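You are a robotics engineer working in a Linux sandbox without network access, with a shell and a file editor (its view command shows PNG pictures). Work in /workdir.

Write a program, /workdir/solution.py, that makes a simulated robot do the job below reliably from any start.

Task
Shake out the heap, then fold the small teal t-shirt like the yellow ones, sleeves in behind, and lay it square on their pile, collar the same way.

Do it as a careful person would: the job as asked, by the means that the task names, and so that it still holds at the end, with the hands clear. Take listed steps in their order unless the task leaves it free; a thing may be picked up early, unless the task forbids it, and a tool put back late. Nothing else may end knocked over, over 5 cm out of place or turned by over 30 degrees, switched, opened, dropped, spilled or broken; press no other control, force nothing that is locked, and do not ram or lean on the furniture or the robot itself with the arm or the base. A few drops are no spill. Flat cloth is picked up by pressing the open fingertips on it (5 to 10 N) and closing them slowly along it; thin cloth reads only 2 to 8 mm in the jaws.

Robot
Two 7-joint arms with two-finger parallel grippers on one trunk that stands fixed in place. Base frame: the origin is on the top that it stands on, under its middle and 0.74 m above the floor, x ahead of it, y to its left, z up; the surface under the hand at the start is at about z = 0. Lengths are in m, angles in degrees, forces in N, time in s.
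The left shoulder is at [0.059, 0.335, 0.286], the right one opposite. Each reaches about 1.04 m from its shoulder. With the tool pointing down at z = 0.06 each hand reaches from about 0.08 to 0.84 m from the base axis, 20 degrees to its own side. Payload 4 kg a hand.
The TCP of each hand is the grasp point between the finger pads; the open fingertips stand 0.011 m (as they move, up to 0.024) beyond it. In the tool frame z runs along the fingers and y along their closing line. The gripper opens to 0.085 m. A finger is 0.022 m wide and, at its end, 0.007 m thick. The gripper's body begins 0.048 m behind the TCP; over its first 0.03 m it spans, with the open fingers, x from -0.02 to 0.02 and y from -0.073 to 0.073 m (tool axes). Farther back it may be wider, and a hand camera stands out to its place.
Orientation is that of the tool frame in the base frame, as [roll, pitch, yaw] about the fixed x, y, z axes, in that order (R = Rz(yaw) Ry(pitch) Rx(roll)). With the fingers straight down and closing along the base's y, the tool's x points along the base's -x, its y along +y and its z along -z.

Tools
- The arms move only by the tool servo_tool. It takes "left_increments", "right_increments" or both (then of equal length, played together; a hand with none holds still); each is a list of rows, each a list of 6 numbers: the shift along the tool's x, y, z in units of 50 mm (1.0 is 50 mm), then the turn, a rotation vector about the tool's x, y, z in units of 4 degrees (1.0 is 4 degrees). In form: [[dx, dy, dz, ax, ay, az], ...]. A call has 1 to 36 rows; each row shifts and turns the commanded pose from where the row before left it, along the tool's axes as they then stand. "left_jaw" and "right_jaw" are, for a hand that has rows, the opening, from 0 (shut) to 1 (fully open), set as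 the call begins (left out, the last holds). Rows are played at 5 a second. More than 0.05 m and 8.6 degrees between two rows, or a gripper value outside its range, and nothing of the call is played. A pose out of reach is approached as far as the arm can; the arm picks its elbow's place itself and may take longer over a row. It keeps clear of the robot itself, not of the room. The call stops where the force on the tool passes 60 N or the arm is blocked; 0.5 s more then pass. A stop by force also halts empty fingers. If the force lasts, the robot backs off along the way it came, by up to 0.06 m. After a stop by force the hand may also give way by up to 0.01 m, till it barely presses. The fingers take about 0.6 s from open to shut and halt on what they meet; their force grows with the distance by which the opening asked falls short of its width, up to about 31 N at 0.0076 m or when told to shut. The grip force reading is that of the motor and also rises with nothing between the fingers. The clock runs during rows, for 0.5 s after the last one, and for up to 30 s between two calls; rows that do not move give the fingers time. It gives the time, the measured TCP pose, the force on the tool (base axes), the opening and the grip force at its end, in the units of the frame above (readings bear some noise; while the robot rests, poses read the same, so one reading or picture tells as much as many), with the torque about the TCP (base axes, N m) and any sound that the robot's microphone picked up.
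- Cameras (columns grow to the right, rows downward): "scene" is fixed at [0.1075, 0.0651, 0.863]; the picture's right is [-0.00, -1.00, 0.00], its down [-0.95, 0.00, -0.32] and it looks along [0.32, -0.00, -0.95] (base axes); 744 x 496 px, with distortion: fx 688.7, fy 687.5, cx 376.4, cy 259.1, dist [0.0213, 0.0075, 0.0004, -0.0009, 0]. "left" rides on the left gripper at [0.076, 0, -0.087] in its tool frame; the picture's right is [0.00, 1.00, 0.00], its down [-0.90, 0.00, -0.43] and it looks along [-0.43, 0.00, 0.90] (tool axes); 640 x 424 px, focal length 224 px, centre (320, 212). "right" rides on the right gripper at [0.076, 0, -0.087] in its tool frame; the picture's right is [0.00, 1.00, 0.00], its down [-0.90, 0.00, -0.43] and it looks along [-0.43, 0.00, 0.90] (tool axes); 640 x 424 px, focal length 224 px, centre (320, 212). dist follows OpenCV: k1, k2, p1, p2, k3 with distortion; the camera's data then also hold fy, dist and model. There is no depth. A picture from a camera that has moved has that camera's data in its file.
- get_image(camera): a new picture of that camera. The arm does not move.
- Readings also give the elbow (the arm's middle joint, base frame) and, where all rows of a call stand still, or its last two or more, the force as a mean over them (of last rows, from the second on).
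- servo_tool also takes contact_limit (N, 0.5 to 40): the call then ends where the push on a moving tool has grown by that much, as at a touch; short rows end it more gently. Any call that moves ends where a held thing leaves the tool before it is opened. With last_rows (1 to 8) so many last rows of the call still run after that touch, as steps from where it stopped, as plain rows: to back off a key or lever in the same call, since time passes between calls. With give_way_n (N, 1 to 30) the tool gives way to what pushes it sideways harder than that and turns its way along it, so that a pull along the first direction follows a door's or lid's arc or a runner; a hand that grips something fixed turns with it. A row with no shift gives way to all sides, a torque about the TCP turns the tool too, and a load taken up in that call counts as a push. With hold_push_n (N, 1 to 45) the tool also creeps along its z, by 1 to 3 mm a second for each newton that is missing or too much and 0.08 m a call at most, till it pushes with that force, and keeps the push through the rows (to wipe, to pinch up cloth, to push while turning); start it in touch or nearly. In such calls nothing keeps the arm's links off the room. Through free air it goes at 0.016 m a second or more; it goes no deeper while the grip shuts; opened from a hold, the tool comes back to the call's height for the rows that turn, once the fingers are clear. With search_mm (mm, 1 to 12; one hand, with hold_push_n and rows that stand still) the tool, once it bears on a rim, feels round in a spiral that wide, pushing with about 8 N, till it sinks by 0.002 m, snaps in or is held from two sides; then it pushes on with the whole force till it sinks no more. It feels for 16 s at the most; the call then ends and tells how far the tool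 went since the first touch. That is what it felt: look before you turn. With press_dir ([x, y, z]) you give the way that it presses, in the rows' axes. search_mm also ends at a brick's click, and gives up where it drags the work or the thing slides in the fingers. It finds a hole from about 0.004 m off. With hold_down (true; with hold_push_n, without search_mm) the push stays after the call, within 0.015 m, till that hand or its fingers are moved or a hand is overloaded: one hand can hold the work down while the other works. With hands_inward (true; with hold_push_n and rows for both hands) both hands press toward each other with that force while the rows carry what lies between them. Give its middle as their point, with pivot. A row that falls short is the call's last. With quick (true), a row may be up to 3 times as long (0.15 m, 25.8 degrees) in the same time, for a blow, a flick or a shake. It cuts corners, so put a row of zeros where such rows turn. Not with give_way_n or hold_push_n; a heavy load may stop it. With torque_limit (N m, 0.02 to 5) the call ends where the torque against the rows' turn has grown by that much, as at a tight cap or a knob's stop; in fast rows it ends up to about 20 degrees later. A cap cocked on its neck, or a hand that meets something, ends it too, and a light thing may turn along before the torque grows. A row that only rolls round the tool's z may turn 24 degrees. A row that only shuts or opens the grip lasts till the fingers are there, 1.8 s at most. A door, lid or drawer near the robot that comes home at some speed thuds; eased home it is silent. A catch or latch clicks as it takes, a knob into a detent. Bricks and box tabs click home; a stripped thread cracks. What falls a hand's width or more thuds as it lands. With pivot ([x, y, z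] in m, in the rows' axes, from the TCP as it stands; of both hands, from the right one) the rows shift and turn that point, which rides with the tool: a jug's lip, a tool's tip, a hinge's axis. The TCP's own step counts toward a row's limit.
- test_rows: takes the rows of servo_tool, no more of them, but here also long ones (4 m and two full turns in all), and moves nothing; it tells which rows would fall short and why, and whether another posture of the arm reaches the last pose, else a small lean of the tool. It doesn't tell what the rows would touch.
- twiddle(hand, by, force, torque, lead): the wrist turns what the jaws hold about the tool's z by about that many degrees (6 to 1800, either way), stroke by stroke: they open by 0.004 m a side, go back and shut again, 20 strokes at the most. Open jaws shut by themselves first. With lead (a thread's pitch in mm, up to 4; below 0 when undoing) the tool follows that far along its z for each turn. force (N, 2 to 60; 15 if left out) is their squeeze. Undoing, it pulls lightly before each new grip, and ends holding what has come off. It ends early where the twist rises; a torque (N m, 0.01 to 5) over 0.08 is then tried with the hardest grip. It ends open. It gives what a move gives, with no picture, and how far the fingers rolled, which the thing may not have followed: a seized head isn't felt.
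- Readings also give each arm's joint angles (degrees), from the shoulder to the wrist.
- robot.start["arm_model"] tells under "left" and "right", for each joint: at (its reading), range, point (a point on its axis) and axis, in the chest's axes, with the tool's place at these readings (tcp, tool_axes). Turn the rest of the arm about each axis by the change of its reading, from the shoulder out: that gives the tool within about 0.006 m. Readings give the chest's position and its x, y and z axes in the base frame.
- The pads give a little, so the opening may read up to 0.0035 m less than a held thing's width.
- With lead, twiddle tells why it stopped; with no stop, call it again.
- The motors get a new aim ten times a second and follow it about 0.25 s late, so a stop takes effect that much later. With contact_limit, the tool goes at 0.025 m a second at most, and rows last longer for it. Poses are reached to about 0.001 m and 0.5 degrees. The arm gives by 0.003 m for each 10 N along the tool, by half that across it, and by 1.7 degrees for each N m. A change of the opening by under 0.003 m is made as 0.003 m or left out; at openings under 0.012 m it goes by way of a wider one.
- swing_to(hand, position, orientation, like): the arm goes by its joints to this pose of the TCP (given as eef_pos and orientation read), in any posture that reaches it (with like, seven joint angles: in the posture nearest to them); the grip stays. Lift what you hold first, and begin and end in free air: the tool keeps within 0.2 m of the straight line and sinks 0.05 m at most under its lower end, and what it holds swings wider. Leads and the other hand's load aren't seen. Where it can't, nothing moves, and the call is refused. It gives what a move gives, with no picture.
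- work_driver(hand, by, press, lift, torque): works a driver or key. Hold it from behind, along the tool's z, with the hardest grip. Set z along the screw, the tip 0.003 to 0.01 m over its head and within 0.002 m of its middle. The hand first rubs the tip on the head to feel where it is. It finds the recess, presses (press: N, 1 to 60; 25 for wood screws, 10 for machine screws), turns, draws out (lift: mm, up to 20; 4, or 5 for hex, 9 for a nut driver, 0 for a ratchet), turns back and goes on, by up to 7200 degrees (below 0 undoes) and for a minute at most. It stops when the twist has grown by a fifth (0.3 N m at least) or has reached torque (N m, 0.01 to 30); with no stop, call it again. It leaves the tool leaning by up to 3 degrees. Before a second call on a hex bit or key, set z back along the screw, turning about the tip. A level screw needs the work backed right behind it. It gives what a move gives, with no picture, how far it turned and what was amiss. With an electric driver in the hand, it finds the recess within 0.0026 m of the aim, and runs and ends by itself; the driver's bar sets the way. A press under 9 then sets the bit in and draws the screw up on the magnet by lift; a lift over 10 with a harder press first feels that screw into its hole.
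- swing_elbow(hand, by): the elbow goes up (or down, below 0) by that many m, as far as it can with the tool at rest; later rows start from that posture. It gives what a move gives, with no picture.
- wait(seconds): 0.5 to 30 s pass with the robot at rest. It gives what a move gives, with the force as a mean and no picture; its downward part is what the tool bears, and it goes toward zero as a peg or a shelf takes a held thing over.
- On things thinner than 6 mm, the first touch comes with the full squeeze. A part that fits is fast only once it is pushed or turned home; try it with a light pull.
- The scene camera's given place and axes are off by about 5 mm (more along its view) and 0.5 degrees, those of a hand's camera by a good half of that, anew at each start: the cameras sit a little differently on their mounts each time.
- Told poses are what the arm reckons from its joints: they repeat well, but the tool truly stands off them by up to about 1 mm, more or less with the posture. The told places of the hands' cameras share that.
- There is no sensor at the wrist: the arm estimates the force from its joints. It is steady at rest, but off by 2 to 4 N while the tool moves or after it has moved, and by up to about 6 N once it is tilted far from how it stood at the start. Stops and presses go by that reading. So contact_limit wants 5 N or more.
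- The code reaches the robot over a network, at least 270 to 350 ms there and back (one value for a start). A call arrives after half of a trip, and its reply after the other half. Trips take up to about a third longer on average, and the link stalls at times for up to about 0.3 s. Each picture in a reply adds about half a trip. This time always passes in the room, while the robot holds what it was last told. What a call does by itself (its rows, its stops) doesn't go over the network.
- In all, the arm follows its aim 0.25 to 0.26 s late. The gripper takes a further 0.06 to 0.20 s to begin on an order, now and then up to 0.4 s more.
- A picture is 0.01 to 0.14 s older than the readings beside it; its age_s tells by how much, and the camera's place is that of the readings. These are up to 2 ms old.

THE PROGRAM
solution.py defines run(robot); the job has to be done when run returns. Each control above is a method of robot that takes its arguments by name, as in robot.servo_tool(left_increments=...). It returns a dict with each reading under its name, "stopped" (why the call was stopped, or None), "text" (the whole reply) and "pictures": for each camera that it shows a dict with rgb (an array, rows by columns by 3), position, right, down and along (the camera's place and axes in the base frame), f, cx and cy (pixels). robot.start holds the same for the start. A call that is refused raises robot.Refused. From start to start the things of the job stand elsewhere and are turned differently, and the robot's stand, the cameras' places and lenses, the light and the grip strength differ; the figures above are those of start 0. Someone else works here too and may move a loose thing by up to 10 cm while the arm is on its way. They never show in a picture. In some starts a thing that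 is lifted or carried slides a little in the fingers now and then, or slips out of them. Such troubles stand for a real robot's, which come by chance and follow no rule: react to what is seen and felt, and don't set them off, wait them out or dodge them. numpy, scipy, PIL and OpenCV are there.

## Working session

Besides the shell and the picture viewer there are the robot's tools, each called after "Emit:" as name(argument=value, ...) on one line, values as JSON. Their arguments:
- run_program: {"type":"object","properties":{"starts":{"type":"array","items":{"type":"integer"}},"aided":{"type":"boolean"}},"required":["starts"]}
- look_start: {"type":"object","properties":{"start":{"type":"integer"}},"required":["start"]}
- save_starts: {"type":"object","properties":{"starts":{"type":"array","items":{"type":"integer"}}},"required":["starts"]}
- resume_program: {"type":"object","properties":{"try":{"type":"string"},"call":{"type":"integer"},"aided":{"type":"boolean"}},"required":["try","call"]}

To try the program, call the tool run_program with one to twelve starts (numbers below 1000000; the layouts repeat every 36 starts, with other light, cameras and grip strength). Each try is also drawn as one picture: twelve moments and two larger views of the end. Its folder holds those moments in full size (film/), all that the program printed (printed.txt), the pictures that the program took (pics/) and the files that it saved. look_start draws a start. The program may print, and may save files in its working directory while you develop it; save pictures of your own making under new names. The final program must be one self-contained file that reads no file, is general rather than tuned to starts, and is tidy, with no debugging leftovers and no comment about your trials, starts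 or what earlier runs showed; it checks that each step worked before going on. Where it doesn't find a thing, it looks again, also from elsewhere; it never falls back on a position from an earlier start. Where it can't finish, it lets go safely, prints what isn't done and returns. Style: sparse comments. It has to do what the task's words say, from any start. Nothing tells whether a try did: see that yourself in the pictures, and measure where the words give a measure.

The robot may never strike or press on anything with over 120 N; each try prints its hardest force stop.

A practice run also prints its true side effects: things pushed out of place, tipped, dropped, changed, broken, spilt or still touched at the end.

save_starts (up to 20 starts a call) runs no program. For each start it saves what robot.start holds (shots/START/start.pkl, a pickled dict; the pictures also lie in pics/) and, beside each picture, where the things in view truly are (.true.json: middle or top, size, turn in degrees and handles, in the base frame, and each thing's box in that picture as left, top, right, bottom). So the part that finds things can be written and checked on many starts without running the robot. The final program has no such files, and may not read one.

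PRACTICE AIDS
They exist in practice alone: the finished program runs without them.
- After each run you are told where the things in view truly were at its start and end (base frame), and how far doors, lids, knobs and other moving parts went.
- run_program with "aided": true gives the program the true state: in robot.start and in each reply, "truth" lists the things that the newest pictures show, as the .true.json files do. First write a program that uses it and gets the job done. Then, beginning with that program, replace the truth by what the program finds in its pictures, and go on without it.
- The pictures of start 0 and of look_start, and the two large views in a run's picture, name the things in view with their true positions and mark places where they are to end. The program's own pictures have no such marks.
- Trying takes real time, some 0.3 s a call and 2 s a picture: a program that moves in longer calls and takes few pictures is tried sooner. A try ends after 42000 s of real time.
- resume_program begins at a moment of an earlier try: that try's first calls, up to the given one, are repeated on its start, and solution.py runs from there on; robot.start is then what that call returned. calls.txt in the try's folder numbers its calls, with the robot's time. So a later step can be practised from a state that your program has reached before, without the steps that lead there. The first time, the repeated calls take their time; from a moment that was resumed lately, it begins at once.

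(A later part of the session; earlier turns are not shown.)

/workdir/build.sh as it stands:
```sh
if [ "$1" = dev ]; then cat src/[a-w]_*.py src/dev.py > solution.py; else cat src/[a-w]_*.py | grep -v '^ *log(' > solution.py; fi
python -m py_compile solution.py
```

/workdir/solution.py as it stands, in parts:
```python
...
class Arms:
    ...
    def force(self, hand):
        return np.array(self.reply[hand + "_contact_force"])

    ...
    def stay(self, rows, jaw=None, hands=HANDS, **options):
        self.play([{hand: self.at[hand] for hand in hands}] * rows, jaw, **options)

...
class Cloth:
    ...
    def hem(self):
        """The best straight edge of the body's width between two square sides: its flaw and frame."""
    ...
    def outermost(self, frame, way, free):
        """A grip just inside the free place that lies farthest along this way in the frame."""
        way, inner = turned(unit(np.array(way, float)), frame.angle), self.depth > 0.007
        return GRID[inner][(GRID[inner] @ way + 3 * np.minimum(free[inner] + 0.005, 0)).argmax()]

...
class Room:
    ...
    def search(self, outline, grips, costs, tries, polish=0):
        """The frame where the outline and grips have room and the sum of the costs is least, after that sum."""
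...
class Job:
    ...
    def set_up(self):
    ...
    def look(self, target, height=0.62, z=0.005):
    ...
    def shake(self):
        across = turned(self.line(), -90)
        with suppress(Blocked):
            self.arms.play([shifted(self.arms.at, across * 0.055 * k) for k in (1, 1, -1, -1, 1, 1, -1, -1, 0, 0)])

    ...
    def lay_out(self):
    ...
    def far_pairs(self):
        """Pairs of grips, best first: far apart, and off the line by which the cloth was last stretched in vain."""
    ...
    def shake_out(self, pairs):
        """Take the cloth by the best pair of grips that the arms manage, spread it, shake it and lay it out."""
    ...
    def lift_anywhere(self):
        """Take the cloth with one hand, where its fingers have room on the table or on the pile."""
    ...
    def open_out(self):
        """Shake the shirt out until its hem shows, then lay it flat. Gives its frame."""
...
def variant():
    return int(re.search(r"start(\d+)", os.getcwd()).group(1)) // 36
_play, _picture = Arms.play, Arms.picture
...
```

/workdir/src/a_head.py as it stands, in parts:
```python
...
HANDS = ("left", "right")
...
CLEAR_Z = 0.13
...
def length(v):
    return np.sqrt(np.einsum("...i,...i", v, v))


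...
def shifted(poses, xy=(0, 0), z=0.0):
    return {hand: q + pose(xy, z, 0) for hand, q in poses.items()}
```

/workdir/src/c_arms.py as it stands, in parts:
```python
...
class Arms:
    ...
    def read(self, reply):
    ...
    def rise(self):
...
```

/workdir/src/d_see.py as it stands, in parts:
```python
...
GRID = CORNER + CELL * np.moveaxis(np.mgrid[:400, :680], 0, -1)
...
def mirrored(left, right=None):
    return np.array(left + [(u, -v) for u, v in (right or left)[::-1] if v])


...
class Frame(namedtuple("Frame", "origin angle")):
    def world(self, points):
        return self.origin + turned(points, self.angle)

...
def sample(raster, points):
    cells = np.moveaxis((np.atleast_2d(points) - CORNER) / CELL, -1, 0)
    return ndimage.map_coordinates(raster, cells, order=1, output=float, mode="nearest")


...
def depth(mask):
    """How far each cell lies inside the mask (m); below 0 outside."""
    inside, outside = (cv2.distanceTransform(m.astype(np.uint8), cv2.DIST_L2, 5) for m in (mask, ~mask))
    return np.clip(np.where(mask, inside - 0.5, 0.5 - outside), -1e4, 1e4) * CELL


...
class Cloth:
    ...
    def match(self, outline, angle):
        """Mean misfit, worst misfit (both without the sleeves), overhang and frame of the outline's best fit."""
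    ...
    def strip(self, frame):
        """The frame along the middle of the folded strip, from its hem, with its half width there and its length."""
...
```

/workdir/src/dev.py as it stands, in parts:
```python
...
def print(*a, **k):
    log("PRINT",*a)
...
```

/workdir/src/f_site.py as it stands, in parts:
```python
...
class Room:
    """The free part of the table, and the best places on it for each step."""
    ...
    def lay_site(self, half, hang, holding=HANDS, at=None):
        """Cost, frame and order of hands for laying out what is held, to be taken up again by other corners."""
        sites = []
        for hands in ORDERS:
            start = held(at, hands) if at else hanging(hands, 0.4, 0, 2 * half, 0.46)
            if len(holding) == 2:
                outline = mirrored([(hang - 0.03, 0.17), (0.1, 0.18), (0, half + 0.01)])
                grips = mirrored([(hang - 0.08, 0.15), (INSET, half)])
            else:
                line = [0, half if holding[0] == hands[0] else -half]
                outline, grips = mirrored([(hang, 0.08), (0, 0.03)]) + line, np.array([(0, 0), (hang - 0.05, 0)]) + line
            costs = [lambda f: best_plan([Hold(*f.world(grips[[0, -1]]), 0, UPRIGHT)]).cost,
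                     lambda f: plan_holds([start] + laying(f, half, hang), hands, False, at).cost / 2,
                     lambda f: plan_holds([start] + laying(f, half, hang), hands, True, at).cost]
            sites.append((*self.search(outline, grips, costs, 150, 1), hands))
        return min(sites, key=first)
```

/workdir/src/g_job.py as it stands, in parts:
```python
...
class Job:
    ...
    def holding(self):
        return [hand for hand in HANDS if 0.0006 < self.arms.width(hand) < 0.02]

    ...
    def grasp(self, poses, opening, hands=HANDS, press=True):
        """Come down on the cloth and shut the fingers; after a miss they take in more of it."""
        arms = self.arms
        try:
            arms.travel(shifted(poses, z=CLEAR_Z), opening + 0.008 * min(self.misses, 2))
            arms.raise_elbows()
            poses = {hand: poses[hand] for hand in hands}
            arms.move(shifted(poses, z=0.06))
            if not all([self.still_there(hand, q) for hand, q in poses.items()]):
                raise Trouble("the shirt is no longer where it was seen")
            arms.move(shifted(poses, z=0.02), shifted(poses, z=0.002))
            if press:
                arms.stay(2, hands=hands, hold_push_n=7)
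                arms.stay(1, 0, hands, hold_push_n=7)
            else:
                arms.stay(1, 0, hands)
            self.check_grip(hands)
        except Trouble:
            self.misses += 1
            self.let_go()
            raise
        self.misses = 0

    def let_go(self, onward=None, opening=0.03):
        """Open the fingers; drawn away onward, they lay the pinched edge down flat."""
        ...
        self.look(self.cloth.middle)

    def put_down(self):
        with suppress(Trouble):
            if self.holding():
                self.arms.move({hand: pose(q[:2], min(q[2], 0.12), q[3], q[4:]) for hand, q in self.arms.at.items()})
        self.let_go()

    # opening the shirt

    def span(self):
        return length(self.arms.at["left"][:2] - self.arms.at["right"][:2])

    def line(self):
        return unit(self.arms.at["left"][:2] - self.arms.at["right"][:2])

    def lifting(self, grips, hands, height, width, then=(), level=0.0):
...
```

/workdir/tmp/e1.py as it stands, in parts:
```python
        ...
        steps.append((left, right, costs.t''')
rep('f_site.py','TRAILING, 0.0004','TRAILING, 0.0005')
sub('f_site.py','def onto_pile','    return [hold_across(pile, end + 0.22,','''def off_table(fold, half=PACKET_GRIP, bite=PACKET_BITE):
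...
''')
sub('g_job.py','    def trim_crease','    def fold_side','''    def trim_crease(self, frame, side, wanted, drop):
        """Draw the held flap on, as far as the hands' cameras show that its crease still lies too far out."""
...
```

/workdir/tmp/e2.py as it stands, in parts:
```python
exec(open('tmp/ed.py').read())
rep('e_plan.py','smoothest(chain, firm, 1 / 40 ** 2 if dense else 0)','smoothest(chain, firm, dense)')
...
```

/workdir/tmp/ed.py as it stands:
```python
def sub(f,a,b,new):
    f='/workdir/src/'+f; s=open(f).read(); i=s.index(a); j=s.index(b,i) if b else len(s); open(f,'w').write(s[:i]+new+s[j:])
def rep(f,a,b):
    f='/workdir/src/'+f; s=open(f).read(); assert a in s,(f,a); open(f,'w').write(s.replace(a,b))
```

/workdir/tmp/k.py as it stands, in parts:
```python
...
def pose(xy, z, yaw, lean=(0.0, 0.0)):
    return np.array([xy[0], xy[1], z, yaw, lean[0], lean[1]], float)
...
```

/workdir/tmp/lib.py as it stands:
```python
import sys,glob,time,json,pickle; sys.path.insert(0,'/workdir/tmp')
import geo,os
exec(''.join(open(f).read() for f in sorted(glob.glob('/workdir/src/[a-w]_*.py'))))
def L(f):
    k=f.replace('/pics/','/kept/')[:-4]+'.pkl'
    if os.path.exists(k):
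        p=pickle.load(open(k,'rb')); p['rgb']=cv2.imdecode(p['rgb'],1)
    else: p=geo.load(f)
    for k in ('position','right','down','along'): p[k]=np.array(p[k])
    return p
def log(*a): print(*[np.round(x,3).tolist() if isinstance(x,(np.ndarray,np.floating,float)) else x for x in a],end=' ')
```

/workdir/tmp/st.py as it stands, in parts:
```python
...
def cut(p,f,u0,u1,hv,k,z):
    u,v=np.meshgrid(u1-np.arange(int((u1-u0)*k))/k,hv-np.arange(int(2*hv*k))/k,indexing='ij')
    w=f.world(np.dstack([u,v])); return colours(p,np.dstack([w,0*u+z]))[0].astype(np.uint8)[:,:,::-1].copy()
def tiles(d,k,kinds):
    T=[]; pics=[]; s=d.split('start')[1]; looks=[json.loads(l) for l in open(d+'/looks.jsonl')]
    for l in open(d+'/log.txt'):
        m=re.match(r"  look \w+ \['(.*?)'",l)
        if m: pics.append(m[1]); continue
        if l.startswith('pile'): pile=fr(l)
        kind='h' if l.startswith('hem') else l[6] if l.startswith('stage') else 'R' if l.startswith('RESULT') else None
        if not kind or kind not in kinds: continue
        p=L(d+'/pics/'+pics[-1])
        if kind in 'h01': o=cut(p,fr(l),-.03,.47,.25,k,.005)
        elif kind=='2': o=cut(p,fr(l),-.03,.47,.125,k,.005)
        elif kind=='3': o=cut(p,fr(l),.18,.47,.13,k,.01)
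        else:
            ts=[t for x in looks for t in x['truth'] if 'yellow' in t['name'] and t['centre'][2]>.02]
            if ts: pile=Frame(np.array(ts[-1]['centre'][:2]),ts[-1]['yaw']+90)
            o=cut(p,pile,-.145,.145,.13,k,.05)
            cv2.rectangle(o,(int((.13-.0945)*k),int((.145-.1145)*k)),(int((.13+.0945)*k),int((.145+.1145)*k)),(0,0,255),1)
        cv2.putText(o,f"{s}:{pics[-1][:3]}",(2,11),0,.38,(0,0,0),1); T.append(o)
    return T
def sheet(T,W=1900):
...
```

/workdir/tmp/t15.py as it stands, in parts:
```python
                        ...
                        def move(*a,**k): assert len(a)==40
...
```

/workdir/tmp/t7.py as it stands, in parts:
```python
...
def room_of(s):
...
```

View /workdir/tmp/a.jpg

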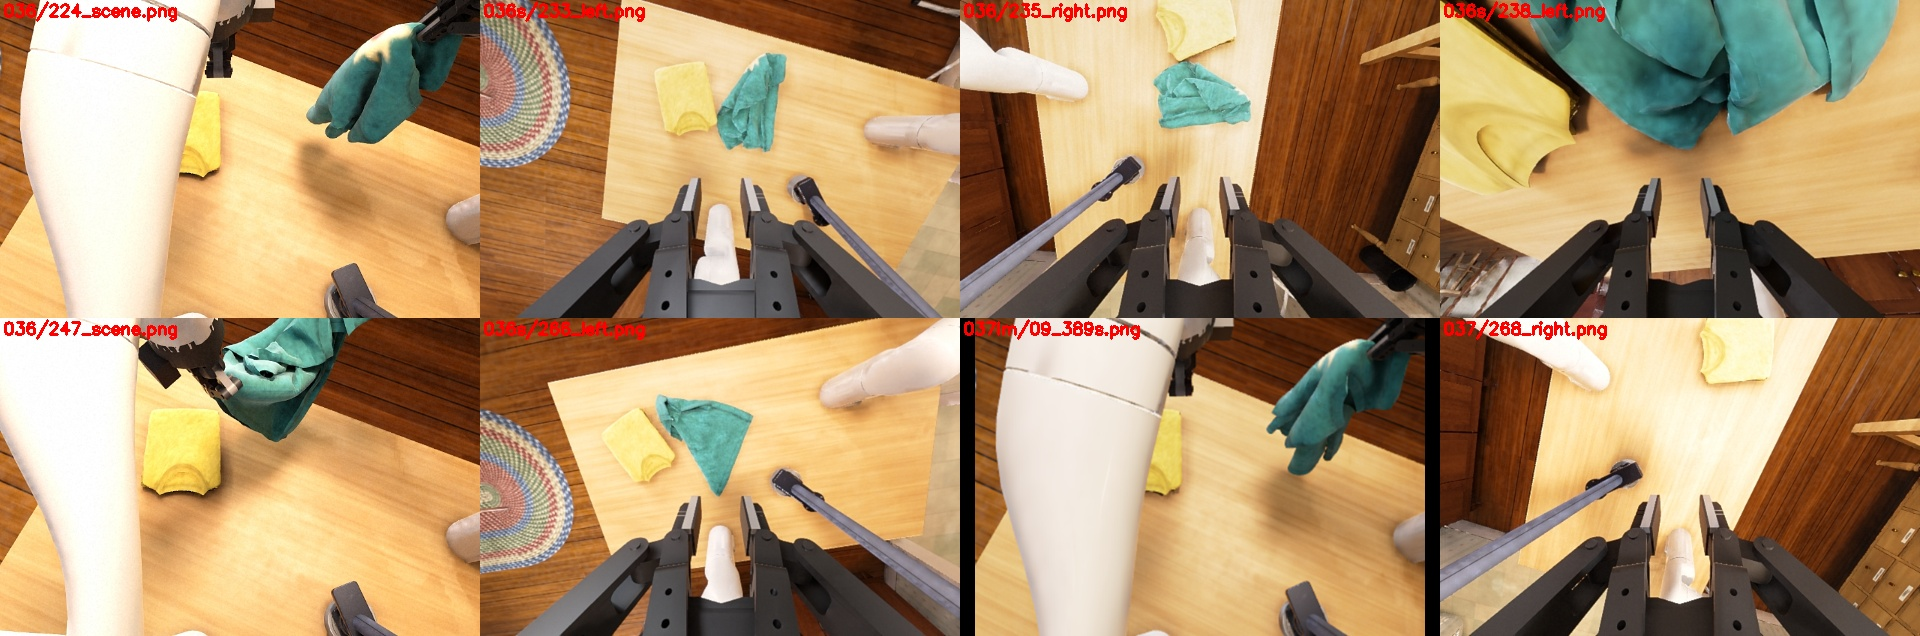

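```bash
cd /workdir && python - <<'E'
exec(open('tmp/ed.py').read())
sub('g_job.py','    def put_down(self):','    # opening the shirt','''    def put_down(self):
        """Let go of what is held, low over a free part of the table."""
        with suppress(Trouble):
            if self.holding():
                here = np.mean([self.arms.at[hand][:2] for hand in self.holding()], 0)
                place = GRID.reshape(-1, 2)[(np.minimum(self.room.for_fingers, 0.11) - 0.2 * length(GRID - here)).argmax()]
                self.arms.rise()
                over = shifted(self.arms.at, place - here)
                self.arms.move(over, {hand: pose(q[:2], CLEAR_Z, q[3], q[4:]) for hand, q in over.items()})
        self.let_go()

''')
rep('f_site.py','''                outline, grips = mirrored([(hang, 0.08), (0, 0.03)]) + line, np.array([(0, 0), (hang - 0.05, 0)]) + line
''','''                outline = mirrored([(hang, 0.12), (0.1, 0.11), (0, 0.05)]) + line
                grips = np.array([(0, 0), (hang - 0.05, 0)]) + line
''')
E
cat tmp/t7.py | head -20; cat > tmp/t42.py <<'E'
__name__='x'
exec(open('tmp/st.py').read()); exec(open('tmp/t7.py').read())
def log(*a): pass
for s in (5,15,29,32,1,21,34,7,22,0):
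    r=room_of(s); r=Room(r.table,r.pile); o=[]
    for h in HANDS:
        c,f,hands=r.lay_site(.13,.44,[h]); v=.13 if h==hands[0] else -.13
        o.append((round(c,1),sample(depth(r.table),f.world([(0,v),(.2,v),(.44,v)])).round(2).tolist()))
    print(s,o,flush=True)
E
python tmp/t42.py
```

```text
exec(open('tmp/lib.py').read())
def room_of(s):
    f=f'tmp/room{s%36}.pkl'
    if not os.path.exists(f):
        d=[d for d in sorted(glob.glob('runs/0*')) if int(d.split('start')[1])%36==s%36 and int(d[5:8]) not in (16,17) and int(d[5:8])>=14 and (os.path.isdir(d+'/kept') or glob.glob(d+'/pics/*.json'))][0]
        ls=[json.loads(l) for l in open(d+'/looks.jsonl')] if os.path.exists(d+'/looks.jsonl') else None
        fs=[d+'/pics/'+l['file'][0] for l in ls] if ls else sorted(glob.glob(d+'/pics/*.png'))[3:]
        table=find_table([L(fs[0]),L(fs[1])]); t=geo.truth(s)[1]
        pickle.dump((table,np.array(t['centre'][:2]),t['yaw']+90),open(f,'wb'))
    table,o,a=pickle.load(open(f,'rb')); return Room(table,Frame(o,a))
if __name__=='__main__':
  for s in map(int,sys.argv[1:]):
    r=room_of(s); t0=time.time(); out=[]
    for hands in ORDERS:
        c,f=r.fold_site(hands)
        parts=[plan_holds(laying(f,.148,HEM_HANG),hands,False).cost,best_plan(half_fold(f),False).cost,best_plan([hold_across(f,.21,PACKET_GRIP,.01,SCOOP)]+onto_pile(r.pile)[1::3],False).cost,best_plan(side_fold(f,1),False).cost,best_plan(side_fold(f,-1),False).cost]
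        out.append('%5.1f (%.2f %5.2f %4d) crowd %4.1f '%(c,*f.origin,wrap(f.angle),c-sum(parts))+' '.join('%2.0f'%p for p in parts))
    print('%2d'%s,' | '.join(out),'%.0fs'%(time.time()-t0),flush=True)
5 [(np.float64(3.1), [0.08, 0.13, 0.17]), (np.float64(2.7), [0.05, 0.15, 0.27])]
15 [(np.float64(2.8), [0.09, 0.28, 0.3]), (np.float64(3.1), [0.05, 0.22, 0.37])]
29 [(np.float64(2.8), [0.07, 0.22, 0.29]), (np.float64(2.8), [0.07, 0.23, 0.41])]
32 [(np.float64(5.4), [0.06, 0.12, 0.19]), (np.float64(3.2), [0.05, 0.19, 0.15])]
1 [(np.float64(1.5), [0.07, 0.27, 0.51]), (np.float64(3.0), [0.15, 0.33, 0.54])]
21 [(np.float64(3.3), [0.17, 0.27, 0.38]), (np.float64(3.0), [0.12, 0.31, 0.54])]
34 [(np.float64(6.9), [0.04, 0.19, 0.38]), (np.float64(1.8), [0.05, 0.24, 0.47])]
7 [(np.float64(5.7), [0.04, 0.19, 0.38]), (np.float64(2.7), [0.06, 0.24, 0.45])]
22 [(np.float64(1.5), [0.06, 0.26, 0.5]), (np.float64(3.0), [0.14, 0.32, 0.54])]
0 [(np.float64(3.2), [0.06, 0.25, 0.47]), (np.float64(2.7), [0.05, 0.24, 0.46])]
```

```bash
cd /workdir && sh build.sh dev && cat >> solution.py <<'E'
def run(robot):
    s=int(re.search(r"start(\d+)", os.getcwd()).group(1))
    j=Job(robot); j.set_up()
    if s in (5,29):
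        j.lift_anywhere(); j.shake()
        if s==29: j.put_down(); j.look(j.cloth.middle)
        else: j.lay_out()
    else:
        j.shake_out(j.far_pairs()); hem=j.cloth.hem()[1]
        j.shake_out([(-2,np.array([j.cloth.outermost(hem,w,j.room.for_fingers) for w in ((-1,side),(.6,-side))])) for side in (1,-1)])
    log("FLAT",j.open_out())
E
```

```text
(no output)
```

Emit:
run_program(starts=[5,29,32,7], aided=true)

```text
start 5: the program ran to its end; ended at 379 s after 164 calls; force stops 0; side effects: none; picture: runs/038_start5/film.png
truly, at the start (base frame, m): small teal t-shirt middle [0.281, 0.01, 0.031], its own corners (two of the hem, then the upper outer ends) [[0.308, -0.009, 0.008], [0.299, 0.016, 0.001], [0.317, 0.107, 0.001], [0.215, -0.07, 0.002]], the middle of its top edge [0.241, 0.036, 0.002], 22% lying open; folded yellow t-shirt middle [0.493, 0.198, 0.031], turned 68.0 degrees; folded yellow t-shirt middle [0.497, 0.205, 0.01], turned 65.0 degrees
truly, at the end (base frame, m): small teal t-shirt middle [0.302, -0.074, 0.004], its own corners (two of the hem, then the upper outer ends) [[0.294, -0.346, 0.019], [0.051, -0.163, 0.007], [0.183, 0.168, 0.006], [0.525, -0.149, -0.001]], the middle of its top edge [0.424, 0.081, 0.002], 95% lying open

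start 29: the program crashed; ended at 38 s after 19 calls; force stops 0; side effects: none; picture: runs/038_start29/film.png
truly, at the start (base frame, m): small teal t-shirt middle [0.306, 0.288, 0.031], its own corners (two of the hem, then the upper outer ends) [[0.336, 0.303, 0.008], [0.31, 0.307, 0.001], [0.238, 0.367, 0.001], [0.344, 0.192, 0.002]], the middle of its top edge [0.264, 0.266, 0.002], 22% lying open; folded yellow t-shirt middle [0.305, 0.579, 0.031], turned 75.0 degrees; folded yellow t-shirt middle [0.309, 0.587, 0.01], turned 72.0 degrees
truly, at the end (base frame, m): small teal t-shirt middle [0.307, 0.288, 0.029], its own corners (two of the hem, then the upper outer ends) [[0.336, 0.304, 0.008], [0.31, 0.307, 0.001], [0.238, 0.367, 0.001], [0.34, 0.193, 0.001]], the middle of its top edge [0.264, 0.267, 0.002], 22% lying open; folded yellow t-shirt middle [0.305, 0.579, 0.031], turned 75.0 degrees; folded yellow t-shirt middle [0.309, 0.587, 0.01], turned 72.0 degrees
Traceback (most recent call last):
  File "solution.py", line 1487, in run
    j.lift_anywhere(); j.shake()
    ~~~~~~~~~~~~~~~^^
  File "solution.py", line 1192, in lift_anywhere
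    self.lift(plan, plan.hands[:1], 0.045)
    ~~~~~~~~~^^^^^^^^^^^^^^^^^^^^^^^^^^^^^
  File "solution.py", line 1106, in lift
    self.grasp(plan.legs[0][0], opening, hands)
    ~~~~~~~~~~^^^^^^^^^^^^^^^^^^^^^^^^^^^^^^^^^
  File "solution.py", line 1046, in grasp
    self.check_grip(hands)
    ~~~~~~~~~~~~~~~^^^^^^^
  File "solution.py", line 1028, in check_grip
    raise Trouble("the cloth is not in the fingers")
<run_path>.Trouble: the cloth is not in the fingers

start 32: the program ran to its end; ended at 303 s after 138 calls; force stops 0; side effects: none; picture: runs/038_start32/film.png
truly, at the start (base frame, m): small teal t-shirt middle [0.216, -0.107, 0.031], its own corners (two of the hem, then the upper outer ends) [[0.244, -0.126, 0.008], [0.234, -0.102, 0.001], [0.251, -0.009, 0.001], [0.151, -0.188, 0.002]], the middle of its top edge [0.176, -0.082, 0.002], 22% lying open; folded yellow t-shirt middle [0.449, 0.114, 0.031], turned 64.0 degrees; folded yellow t-shirt middle [0.451, 0.119, 0.01], turned 61.0 degrees
truly, at the end (base frame, m): small teal t-shirt middle [0.32, -0.16, 0.005], its own corners (two of the hem, then the upper outer ends) [[0.043, -0.115, 0.009], [0.27, 0.094, 0.009], [0.511, -0.078, 0.001], [0.235, -0.321, 0.001]], the middle of its top edge [0.455, -0.301, -0.006], 92% lying open

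start 7: the program ran to its end; ended at 326 s after 143 calls; force stops 0; side effects: none; picture: runs/038_start7/film.png
truly, at the start (base frame, m): small teal t-shirt middle [0.265, -0.16, 0.031], its own corners (two of the hem, then the upper outer ends) [[0.298, -0.156, 0.008], [0.274, -0.144, 0.001], [0.226, -0.064, 0.001], [0.27, -0.264, 0.002]], the middle of its top edge [0.218, -0.168, 0.002], 22% lying open; folded yellow t-shirt middle [0.311, 0.108, 0.031], turned 102.0 degrees; folded yellow t-shirt middle [0.309, 0.11, 0.01], turned 100.0 degrees
truly, at the end (base frame, m): small teal t-shirt middle [0.354, -0.265, 0.003], its own corners (two of the hem, then the upper outer ends) [[0.178, -0.074, 0.013], [0.465, -0.028, 0.024], [0.59, -0.329, -0.03], [0.145, -0.418, 0.006]], the middle of its top edge [0.39, -0.462, 0.002], 96% lying open
```

```bash
cd /workdir; for s in 5 32 7; do echo "== $s"; grep -E '^(hem|edge|PRINT|TROUBLE|FLAT)' runs/038_start$s/log.txt | cut -c1-60; done; grep servo runs/038_start29/log.txt | tail -6 | cut -c1-260; python - <<'E'
__name__='x'
exec(open('tmp/st.py').read())
T=[]
for s in (5,32,7):
    d=f'runs/038_start{s}'
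    for l in open(d+'/log.txt'):
        m=re.match(r"  look \w+ \['(.*?)'",l)
        if m: last=m[1]
        if l.startswith('hem'):
            o=cut(L(d+'/pics/'+last),Frame(np.array([0,-.1]),0),0,.7,.42,440,.005); cv2.putText(o,f'{s}:{last[:3]}',(2,14),0,.5,(0,0,255),2); T.append(o)
        if l.startswith('edge'): cv2.putText(T[-1],l.strip(),(2,34),0,.5,(255,0,0),2)
sheet(T)
E
```

```text
== 5
hem 1.627 0.046 Match(mean=np.float64(0.029974304924330633),
hem 2.6 0.108 Match(mean=np.float64(0.02373560870344456), wo
edge 2.531
hem 1.0 0.104 Match(mean=np.float64(0.016566506370539653), w
hem 0.429 0.134 Match(mean=np.float64(0.003751604181114657),
hem 0.648 0.142 Match(mean=np.float64(0.0034470849061151135)
FLAT Frame(origin=array([ 0.17071356, -0.2525864 ]), angle=n
== 32
hem 2.459 0.084 Match(mean=np.float64(0.021561245698811377),
hem 0.331 0.102 Match(mean=np.float64(0.014164516802723844),
hem 0.319 0.141 Match(mean=np.float64(0.0027472692251159394)
FLAT Frame(origin=array([ 0.16311247, -0.0031393 ]), angle=n
== 7
hem 3.633 0.058 Match(mean=np.float64(0.03485765222639005), 
hem 0.585 0.092 Match(mean=np.float64(0.016087345957889156),
hem 0.468 0.141 Match(mean=np.float64(0.0034782775455910455)
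FLAT Frame(origin=array([ 0.32056422, -0.04041919]), angle=n
  servo 2   t 28.7 real 1  l:[0.519,0.438,0.137][55,0,0] F[-0.6,0.2,-1.3] w0.0452 g0.1 r:[0.36,0.208,0.067][55,6,8] F[-2.3,-3.1,1.3] w0.0452 g0.2
  servo 2   t 30.5 real 9  l:[0.519,0.438,0.137][55,0,0] F[-0.7,0.2,-1.2] w0.0452 g0.0 r:[0.36,0.207,0.011][55,5,8] F[0.4,-3.1,0.7] w0.0452 g0.1
  servo 2   t 31.9 real 19  l:[0.519,0.438,0.137][55,0,0] F[-0.6,0.1,-1.3] w0.0452 g0.0 r:[0.36,0.208,0.006][55,5,8] F[0.7,-3.5,1.8] w0.0452 g0.7
  servo 1 jaw 0 t 33.4 real 23  l:[0.519,0.438,0.137][55,0,0] F[-0.7,0.1,-1.2] w0.0452 g0.0 r:[0.36,0.208,0.005][55,6,8] F[-0.4,-2.9,0.2] w0.0 g28.9
  servo 1 jaw 0.03 t 34.9 real 21  l:[0.519,0.438,0.137][55,0,0] F[-0.6,0.1,-1.4] w0.0304 g0.1 r:[0.36,0.208,0.005][55,6,8] F[-0.4,-3.0,0.3] w0.03 g0.1
  servo 4   t 37.4 real 20  l:[0.519,0.438,0.137][55,0,0] F[-0.6,-0.1,-1.1] w0.0304 g0.0 r:[0.36,0.207,0.129][55,6,8] F[-1.2,-4.2,1.0] w0.03 g0.0
```

View /workdir/tmp/a.jpg

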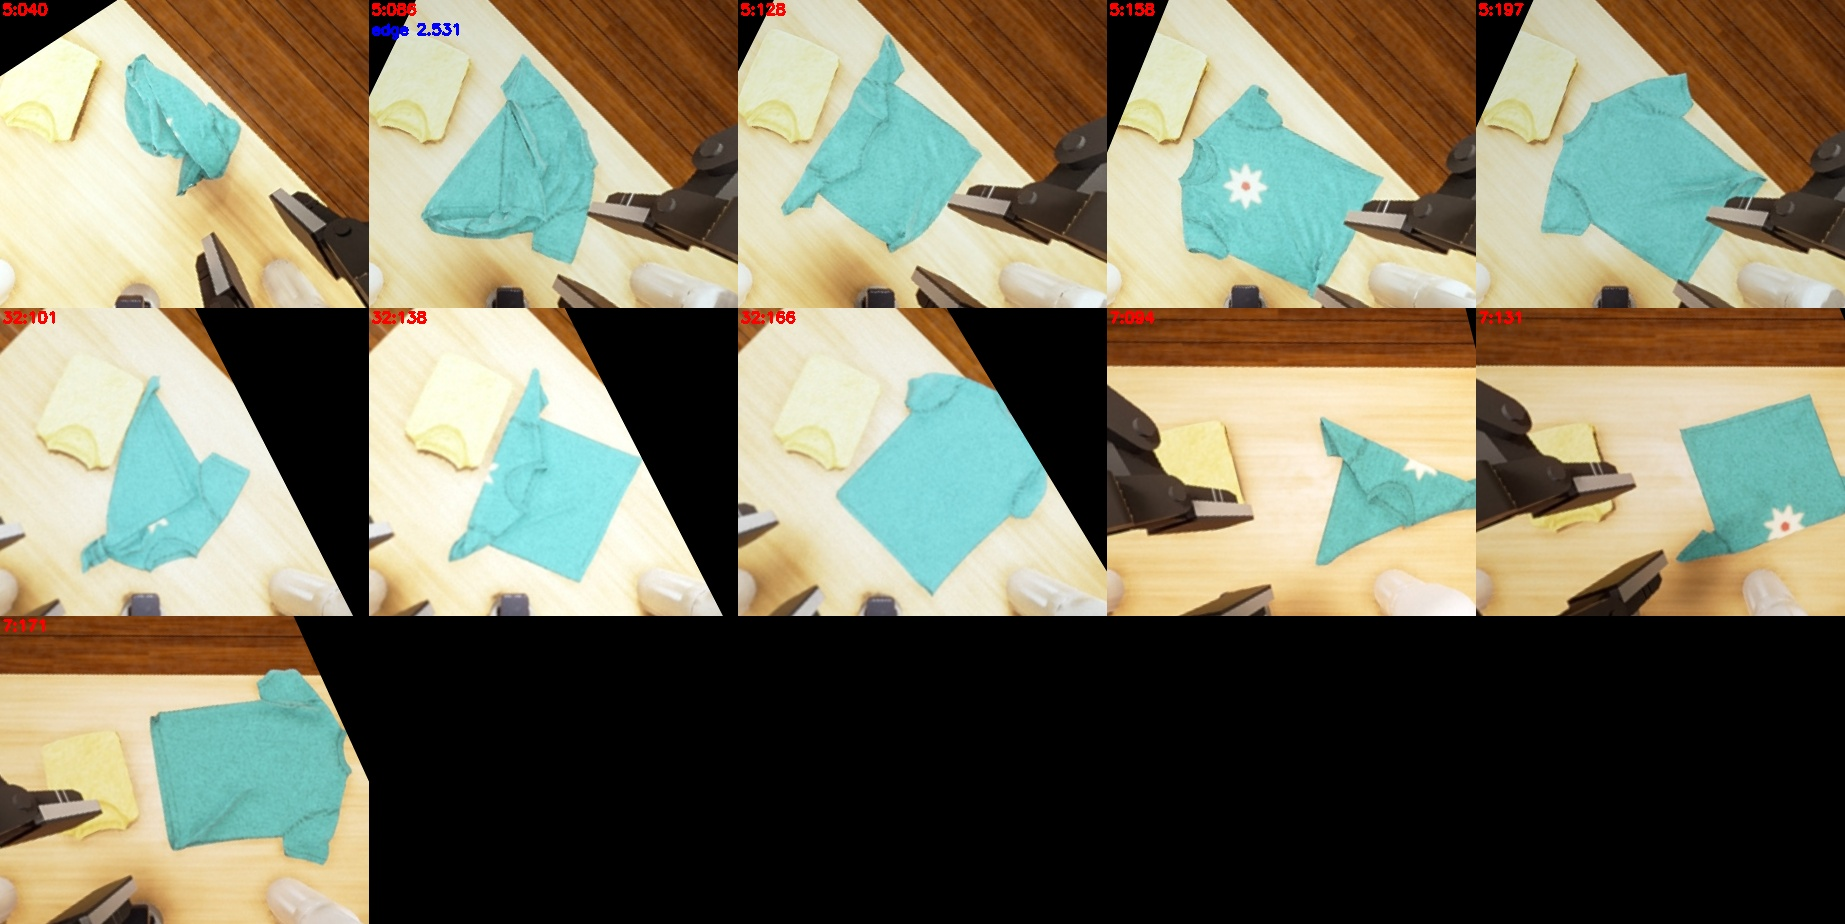

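```bash
cd /workdir && python - <<'E'
import glob,re,numpy as np
R=[]
for f in sorted(glob.glob('runs/0[23]*/log.txt')):
    if int(f[5:8])<22: continue
    S=[l for l in open(f) if l.startswith('  servo')]
    for a,b in zip(S,S[1:]):
        if b.startswith('  servo 1 jaw 0 ') and a.startswith('  servo 2 '):
            g=lambda l:[(eval(m[0])[2],eval(m[1])[2],float(m[2])) for m in re.findall(r'[lr]:(\[.*?\])\[.*?\] F(\[.*?\]) w([-\d.e]+)',l)]
            for (z,F,w0),(z2,F2,w) in zip(g(a),g(b)):
                if z<.08 and w0<.055: R.append((z,F,w0,z2,F2,w))
R=np.array(R); print(len(R),np.percentile(R[:,1],[0,1,5,25,50,95,100]))
np.set_printoptions(suppress=True); print(R[R[:,1].argsort()[:10]]); print(R[R[:,2]>.043]); print(R[R[:,5]<.0007])
E
```

```text
175 [ 0.4   1.07  3.27  4.9   5.8   8.93 10.1 ]
[[ 0.      0.4     0.0296 -0.      7.3     0.003 ]
 [-0.      0.7     0.0304 -0.      6.7     0.004 ]
 [ 0.049   1.2     0.0452  0.049   7.2     0.0053]
 [-0.      1.4     0.0301  0.001   8.7     0.0028]
 [ 0.006   1.8     0.0452  0.005   0.2     0.    ]
 [ 0.001   2.5     0.0304  0.001   5.4     0.0032]
 [ 0.002   2.6     0.0403  0.003   7.2     0.0046]
 [-0.001   3.      0.03   -0.001   9.      0.0034]
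 [ 0.001   3.2     0.0408  0.002   7.6     0.0036]
 [ 0.001   3.3     0.0301  0.001   6.6     0.0048]]
[[0.001  4.8    0.0487 0.003  6.9    0.0073]
 [0.     4.6    0.0487 0.002  8.6    0.0045]
 [0.049  1.2    0.0452 0.049  7.2    0.0053]
 [0.006  1.8    0.0452 0.005  0.2    0.    ]
 [0.011  4.5    0.0456 0.009  6.     0.003 ]]
[[0.006  1.8    0.0452 0.005  0.2    0.    ]]
```

```bash
cd /workdir && python - <<'E'
exec(open('tmp/ed.py').read())
rep('g_job.py','''                arms.stay(2, hands=hands, hold_push_n=7)
''','''                for _ in range(3):
                    arms.stay(2, hands=hands, hold_push_n=7)
                    if min(arms.force(hand)[2] for hand in hands) > 2.5:
                        break
''')
E
sh build.sh && diff solution.py old/solution_036.py; python - <<'E'
__name__='x'
exec(open('tmp/st.py').read()); exec(open('tmp/t7.py').read())
np.set_printoptions(precision=2,suppress=True)
for s,hold in ((5,['right']),(32,HANDS),(29,['left'])):
    j=Job.__new__(Job); j.room=room_of(s); j.holding=lambda:hold
    class A:
        at={'left':pose((.42,.15),.46,-90),'right':pose((.5,-.27),.46,90)}
        rise=staticmethod(lambda:0); stay=staticmethod(lambda *a:0); move=staticmethod(lambda *a:print(a[-1],[sample(j.room.for_fingers,q[:2]) for q in a[-1].values()]))
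    j.arms=A; j.put_down()
E
cp solution.py old/solution_039.py; cp -r src old/src_039; grep -c 'log(' solution.py
```

```text
620,631d619
<     def straight_edge(self):
<         """The edge from corner to corner that is most like a hem, however the sides run: its flaw and frame."""
<         options, centre = [(np.inf, None)], GRID[self.mask].mean(0)
<         for p, q in combinations([corner.place for corner in self.corners() if corner.turn > 55], 2):
<             square = turned(p - q, 90)
<             frame = Frame((p + q) / 2, heading(square * np.sign(square @ (centre - p))))
<             u, v = frame.local(self.rim).T
<             if (np.abs(v) - u).max() < length(p - q) / 2 + 0.008:
<                 bends = np.abs(sample(self.depth, np.linspace(p, q, 30))).mean()
<                 options.append((bends / 0.006 + abs(length(p - q) - 0.3) / 0.06, frame))
<         return min(options, key=first)
< 
634c622
<         top = max(np.median(self.ends(hem, [-0.09, -0.07, 0.07, 0.09])[1]), 0.1)
---
>         top = np.median(self.ends(hem, [-0.09, -0.07, 0.07, 0.09])[1])
920,921c908
<                 outline = mirrored([(hang, 0.12), (0.1, 0.11), (0, 0.05)]) + line
<                 grips = np.array([(0, 0), (hang - 0.05, 0)]) + line
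---
>                 outline, grips = mirrored([(hang, 0.08), (0, 0.03)]) + line, np.array([(0, 0), (hang - 0.05, 0)]) + line
972,973c959,960
<     def watch_pile(self):
<         """Follow the pile if it has been shifted. Hanging cloth may hide it, so only a clear sight counts."""
---
>     def pile_moved(self):
>         """Check on the pile from where the hands are."""
975,978c962,968
<         score, lead, pile = find_pile(evidence * (length(GRID - old.origin) < 0.3))
<         clear = score > max(0.8, pile_score(evidence, old) + 0.3) and lead > 0.15
<         if clear and 0.03 < length(pile.origin - old.origin) < 0.12 and abs(wrap(pile.angle - old.angle)) < 45:
<             self.room = Room(self.table, pile)
---
>         score, _, pile = find_pile(evidence * (length(GRID - old.origin) < 0.3))
>         stays = refined(lambda f: pile_score(evidence, f), old)
>         if score < 0.7 or length((stays[1] if stays[0] > score - 0.3 else pile).origin - old.origin) < 0.022:
>             return False
>         pile = Frame(pile.origin, old.angle + wrap(2 * (pile.angle - old.angle)) / 2)
>         self.room = Room(self.table, refined(lambda f: pile_score(evidence, f), pile)[1])
>         return True
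1036,1039c1026
<                 for _ in range(3):
<                     arms.stay(2, hands=hands, hold_push_n=7)
<                     if min(arms.force(hand)[2] for hand in hands) > 2.5:
<                         break
---
>                 arms.stay(2, hands=hands, hold_push_n=7)
1073d1059
<         """Let go of what is held, low over a free part of the table."""
1076,1080c1062
<                 here = np.mean([self.arms.at[hand][:2] for hand in self.holding()], 0)
<                 place = GRID.reshape(-1, 2)[(np.minimum(self.room.for_fingers, 0.11) - 0.2 * length(GRID - here)).argmax()]
<                 self.arms.rise()
<                 over = shifted(self.arms.at, place - here)
<                 self.arms.move(over, {hand: pose(q[:2], CLEAR_Z, q[3], q[4:]) for hand, q in over.items()})
---
>                 self.arms.move({hand: pose(q[:2], min(q[2], 0.12), q[3], q[4:]) for hand, q in self.arms.at.items()})
1105c1087
<         self.watch_pile()
---
>         self.pile_moved()
1214,1215d1195
<             if flaw > 1.3 and attempt and not by_hem:
<                 flaw, hem = self.cloth.straight_edge()
1363c1343
<         self.watch_pile()
---
>         self.pile_moved()
{'left': array([  0.28,   0.31,   0.13, -90.  ,   0.  ,   0.  ]), 'right': array([ 0.36, -0.11,  0.13, 90.  ,  0.  ,  0.  ])} [array([0.09]), array([0.11])]
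{'left': array([  0.37,   0.07,   0.13, -90.  ,   0.  ,   0.  ]), 'right': array([ 0.45, -0.35,  0.13, 90.  ,  0.  ,  0.  ])} [array([-0.06]), array([-0.06])]
{'left': array([  0.42,   0.15,   0.13, -90.  ,   0.  ,   0.  ]), 'right': array([ 0.5 , -0.27,  0.13, 90.  ,  0.  ,  0.  ])} [array([0.13]), array([0.05])]
0
```

Emit:
run_program(starts=[1184,1153,1156,1159,1162,1165,1168,1171,1174,1177,1183,1187])

```text
start 1184: the program ran to its end; ended at 409 s after 186 calls; force stops 0; side effects: none; picture: runs/039_start1184/film.png
truly, at the start (base frame, m): small teal t-shirt middle [0.216, -0.107, 0.031], its own corners (two of the hem, then the upper outer ends) [[0.244, -0.126, 0.008], [0.234, -0.102, 0.001], [0.251, -0.009, 0.001], [0.151, -0.188, 0.002]], the middle of its top edge [0.176, -0.082, 0.002], 22% lying open; folded yellow t-shirt middle [0.449, 0.114, 0.031], turned 64.0 degrees; folded yellow t-shirt middle [0.451, 0.119, 0.01], turned 61.0 degrees
truly, at the end (base frame, m): small teal t-shirt middle [0.452, 0.11, 0.054], its own corners (two of the hem, then the upper outer ends) [[0.351, 0.111, 0.049], [0.395, 0.173, 0.051], [0.465, 0.178, 0.059], [0.398, 0.098, 0.052]], the middle of its top edge [0.346, 0.164, 0.041], 27% lying open

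start 1153: the program ran to its end; ended at 352 s after 167 calls; force stops 0; side effects: none; picture: runs/039_start1153/film.png
truly, at the start (base frame, m): small teal t-shirt middle [0.287, 0.146, 0.031], its own corners (two of the hem, then the upper outer ends) [[0.254, 0.139, 0.008], [0.279, 0.129, 0.001], [0.335, 0.054, 0.001], [0.271, 0.249, 0.002]], the middle of its top edge [0.332, 0.158, 0.002], 21% lying open; folded yellow t-shirt middle [0.227, -0.124, 0.031], turned -88.0 degrees; folded yellow t-shirt middle [0.226, -0.132, 0.01], turned -91.0 degrees
truly, at the end (base frame, m): small teal t-shirt middle [0.221, -0.121, 0.054], its own corners (two of the hem, then the upper outer ends) [[0.291, -0.056, 0.047], [0.293, -0.169, 0.044], [0.251, -0.119, 0.052], [0.283, -0.125, 0.053]], the middle of its top edge [0.35, -0.122, 0.037], 31% lying open

start 1156: the program ran to its end; ended at 398 s after 184 calls; force stops 0; side effects: none; picture: runs/039_start1156/film.png
truly, at the start (base frame, m): small teal t-shirt middle [0.284, 0.223, 0.031], its own corners (two of the hem, then the upper outer ends) [[0.314, 0.239, 0.008], [0.287, 0.242, 0.001], [0.214, 0.301, 0.001], [0.324, 0.128, 0.002]], the middle of its top edge [0.243, 0.201, 0.002], 21% lying open; folded yellow t-shirt middle [0.269, 0.518, 0.031], turned 103.0 degrees; folded yellow t-shirt middle [0.267, 0.52, 0.01], turned 101.0 degrees
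truly, at the end (base frame, m): small teal t-shirt middle [0.279, 0.524, 0.054], its own corners (two of the hem, then the upper outer ends) [[0.194, 0.466, 0.052], [0.206, 0.544, 0.056], [0.21, 0.56, 0.057], [0.223, 0.514, 0.06]], the middle of its top edge [0.167, 0.496, 0.043], 29% lying open; folded yellow t-shirt middle [0.269, 0.518, 0.031], turned 103.0 degrees; folded yellow t-shirt middle [0.267, 0.52, 0.01], turned 101.0 degrees

start 1159: the program ran to its end; ended at 2306 s after 1086 calls; force stops 0; side effects: none; picture: runs/039_start1159/film.png
truly, at the start (base frame, m): small teal t-shirt middle [0.265, -0.16, 0.031], its own corners (two of the hem, then the upper outer ends) [[0.298, -0.156, 0.008], [0.274, -0.144, 0.001], [0.226, -0.064, 0.001], [0.27, -0.264, 0.002]], the middle of its top edge [0.218, -0.168, 0.002], 22% lying open; folded yellow t-shirt middle [0.311, 0.108, 0.031], turned 102.0 degrees; folded yellow t-shirt middle [0.309, 0.11, 0.01], turned 100.0 degrees
truly, at the end (base frame, m): small teal t-shirt middle [0.322, 0.109, 0.054], its own corners (two of the hem, then the upper outer ends) [[0.26, 0.004, 0.051], [0.231, 0.131, 0.045], [0.252, 0.149, 0.056], [0.3, 0.047, 0.052]], the middle of its top edge [0.211, 0.079, 0.043], 28% lying open
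Going on from a fresh look: its halves do not cover each other.
Going on from a fresh look: its halves do not cover each other.
Going on from a fresh look: stopped in row 1 (left hand): the held thing left the tool; the commanded pose is now the measured one.
Going on from a fresh look: it did not keep its shape.

start 1162: the program ran to its end; ended at 371 s after 170 calls; force stops 0; side effects: none; picture: runs/039_start1162/film.png
truly, at the start (base frame, m): small teal t-shirt middle [0.341, -0.074, 0.031], its own corners (two of the hem, then the upper outer ends) [[0.374, -0.07, 0.008], [0.35, -0.058, 0.001], [0.301, 0.022, 0.001], [0.347, -0.178, 0.002]], the middle of its top edge [0.294, -0.082, 0.002], 22% lying open; folded yellow t-shirt middle [0.371, 0.209, 0.031], turned 101.0 degrees; folded yellow t-shirt middle [0.369, 0.211, 0.01], turned 99.0 degrees
truly, at the end (base frame, m): small teal t-shirt middle [0.388, 0.207, 0.054], its own corners (two of the hem, then the upper outer ends) [[0.308, 0.144, 0.046], [0.289, 0.23, 0.046], [0.366, 0.242, 0.06], [0.352, 0.149, 0.061]], the middle of its top edge [0.273, 0.183, 0.043], 27% lying open

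start 1165: the program ran to its end; ended at 379 s after 175 calls; force stops 0; side effects: none; picture: runs/039_start1165/film.png
truly, at the start (base frame, m): small teal t-shirt middle [0.202, -0.039, 0.031], its own corners (two of the hem, then the upper outer ends) [[0.234, -0.027, 0.008], [0.208, -0.021, 0.001], [0.141, 0.045, 0.001], [0.232, -0.139, 0.002]], the middle of its top edge [0.159, -0.058, 0.002], 21% lying open; folded yellow t-shirt middle [0.285, 0.235, 0.031], turned 75.0 degrees; folded yellow t-shirt middle [0.289, 0.243, 0.01], turned 72.0 degrees
truly, at the end (base frame, m): small teal t-shirt middle [0.298, 0.231, 0.054], its own corners (two of the hem, then the upper outer ends) [[0.195, 0.213, 0.046], [0.245, 0.294, 0.053], [0.287, 0.244, 0.05], [0.261, 0.205, 0.057]], the middle of its top edge [0.187, 0.267, 0.043], 29% lying open

start 1168: the program ran to its end; ended at 873 s after 400 calls; force stops 0; side effects: none; picture: runs/039_start1168/film.png
truly, at the start (base frame, m): small teal t-shirt middle [0.322, -0.003, 0.031], its own corners (two of the hem, then the upper outer ends) [[0.354, -0.016, 0.008], [0.339, 0.006, 0.001], [0.335, 0.1, 0.001], [0.276, -0.096, 0.002]], the middle of its top edge [0.278, 0.013, 0.002], 22% lying open; folded yellow t-shirt middle [0.517, 0.231, 0.031], turned 32.0 degrees; folded yellow t-shirt middle [0.526, 0.235, 0.01], turned 29.0 degrees
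truly, at the end (base frame, m): small teal t-shirt middle [0.52, 0.228, 0.054], its own corners (two of the hem, then the upper outer ends) [[0.444, 0.291, 0.048], [0.527, 0.328, 0.052], [0.513, 0.257, 0.049], [0.439, 0.202, 0.054]], the middle of its top edge [0.465, 0.333, 0.042], 28% lying open
Going on from a fresh look: its halves do not cover each other.

start 1171: the program ran to its end; ended at 356 s after 171 calls; force stops 0; side effects: none; picture: runs/039_start1171/film.png
truly, at the start (base frame, m): small teal t-shirt middle [0.241, -0.071, 0.031], its own corners (two of the hem, then the upper outer ends) [[0.266, -0.093, 0.008], [0.26, -0.068, 0.001], [0.29, 0.021, 0.001], [0.166, -0.142, 0.002]], the middle of its top edge [0.206, -0.04, 0.002], 21% lying open; folded yellow t-shirt middle [0.462, 0.158, 0.031], turned 20.0 degrees; folded yellow t-shirt middle [0.468, 0.155, 0.01], turned 17.0 degrees
truly, at the end (base frame, m): small teal t-shirt middle [0.465, 0.147, 0.054], its own corners (two of the hem, then the upper outer ends) [[0.425, 0.205, 0.05], [0.466, 0.252, 0.046], [0.408, 0.187, 0.058], [0.477, 0.171, 0.05]], the middle of its top edge [0.431, 0.263, 0.043], 29% lying open

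start 1174: the program ran to its end; ended at 1172 s after 520 calls; force stops 0; side effects: none; picture: runs/039_start1174/film.png
truly, at the start (base frame, m): small teal t-shirt middle [0.28, 0.145, 0.031], its own corners (two of the hem, then the upper outer ends) [[0.246, 0.145, 0.008], [0.268, 0.13, 0.001], [0.306, 0.044, 0.001], [0.289, 0.248, 0.002]], the middle of its top edge [0.327, 0.146, 0.002], 21% lying open; folded yellow t-shirt middle [0.237, -0.137, 0.031], turned -60.0 degrees; folded yellow t-shirt middle [0.239, -0.148, 0.01], turned -63.0 degrees
truly, at the end (base frame, m): small teal t-shirt middle [0.231, -0.142, 0.055], its own corners (two of the hem, then the upper outer ends) [[0.266, -0.082, 0.047], [0.321, -0.121, 0.043], [0.259, -0.169, 0.052], [0.242, -0.118, 0.059]], the middle of its top edge [0.341, -0.086, 0.042], 30% lying open
Going on from a fresh look: its edges are off those of the pile.
Going on from a fresh look: its halves do not cover each other.

start 1177: the program ran to its end; ended at 379 s after 187 calls; force stops 0; side effects: none; picture: runs/039_start1177/film.png
truly, at the start (base frame, m): small teal t-shirt middle [0.392, -0.064, 0.031], its own corners (two of the hem, then the upper outer ends) [[0.424, -0.052, 0.008], [0.398, -0.046, 0.001], [0.331, 0.02, 0.001], [0.423, -0.163, 0.002]], the middle of its top edge [0.349, -0.083, 0.002], 22% lying open; folded yellow t-shirt middle [0.374, 0.251, 0.031], turned 79.0 degrees; folded yellow t-shirt middle [0.377, 0.262, 0.01], turned 76.0 degrees
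truly, at the end (base frame, m): small teal t-shirt middle [0.386, 0.246, 0.054], its own corners (two of the hem, then the upper outer ends) [[0.273, 0.221, 0.047], [0.304, 0.314, 0.046], [0.351, 0.302, 0.052], [0.327, 0.226, 0.053]], the middle of its top edge [0.274, 0.272, 0.043], 27% lying open; folded yellow t-shirt middle [0.374, 0.251, 0.031], turned 79.0 degrees; folded yellow t-shirt middle [0.377, 0.262, 0.01], turned 76.0 degrees

start 1183: the program ran to its end; ended at 336 s after 162 calls; force stops 0; side effects: none; picture: runs/039_start1183/film.png
truly, at the start (base frame, m): small teal t-shirt middle [0.381, 0.133, 0.031], its own corners (two of the hem, then the upper outer ends) [[0.41, 0.15, 0.008], [0.384, 0.152, 0.001], [0.308, 0.208, 0.001], [0.426, 0.04, 0.002]], the middle of its top edge [0.341, 0.109, 0.002], 21% lying open; folded yellow t-shirt middle [0.361, 0.451, 0.031], turned 117.0 degrees; folded yellow t-shirt middle [0.359, 0.462, 0.01], turned 115.0 degrees
truly, at the end (base frame, m): small teal t-shirt middle [0.372, 0.457, 0.053], its own corners (two of the hem, then the upper outer ends) [[0.302, 0.356, 0.053], [0.257, 0.44, 0.049], [0.304, 0.531, 0.048], [0.376, 0.398, 0.059]], the middle of its top edge [0.276, 0.402, 0.049], 28% lying open; folded yellow t-shirt middle [0.361, 0.451, 0.031], turned 117.0 degrees; folded yellow t-shirt middle [0.359, 0.462, 0.01], turned 115.0 degrees

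start 1187: the program ran to its end; ended at 641 s after 314 calls; force stops 0; side effects: none; picture: runs/039_start1187/film.png
truly, at the start (base frame, m): small teal t-shirt middle [0.446, 0.004, 0.031], its own corners (two of the hem, then the upper outer ends) [[0.479, 0.007, 0.008], [0.456, 0.02, 0.001], [0.409, 0.101, 0.001], [0.449, -0.1, 0.002]], the middle of its top edge [0.399, -0.003, 0.002], 21% lying open; folded yellow t-shirt middle [0.405, 0.28, 0.031], turned 82.0 degrees; folded yellow t-shirt middle [0.408, 0.294, 0.01], turned 79.0 degrees
truly, at the end (base frame, m): small teal t-shirt middle [0.412, 0.276, 0.055], its own corners (two of the hem, then the upper outer ends) [[0.358, 0.269, 0.048], [0.337, 0.361, 0.046], [0.353, 0.242, 0.058], [0.376, 0.287, 0.059]], the middle of its top edge [0.286, 0.287, 0.042], 30% lying open; folded yellow t-shirt middle [0.405, 0.28, 0.031], turned 82.0 degrees; folded yellow t-shirt middle [0.408, 0.294, 0.01], turned 79.0 degrees
```

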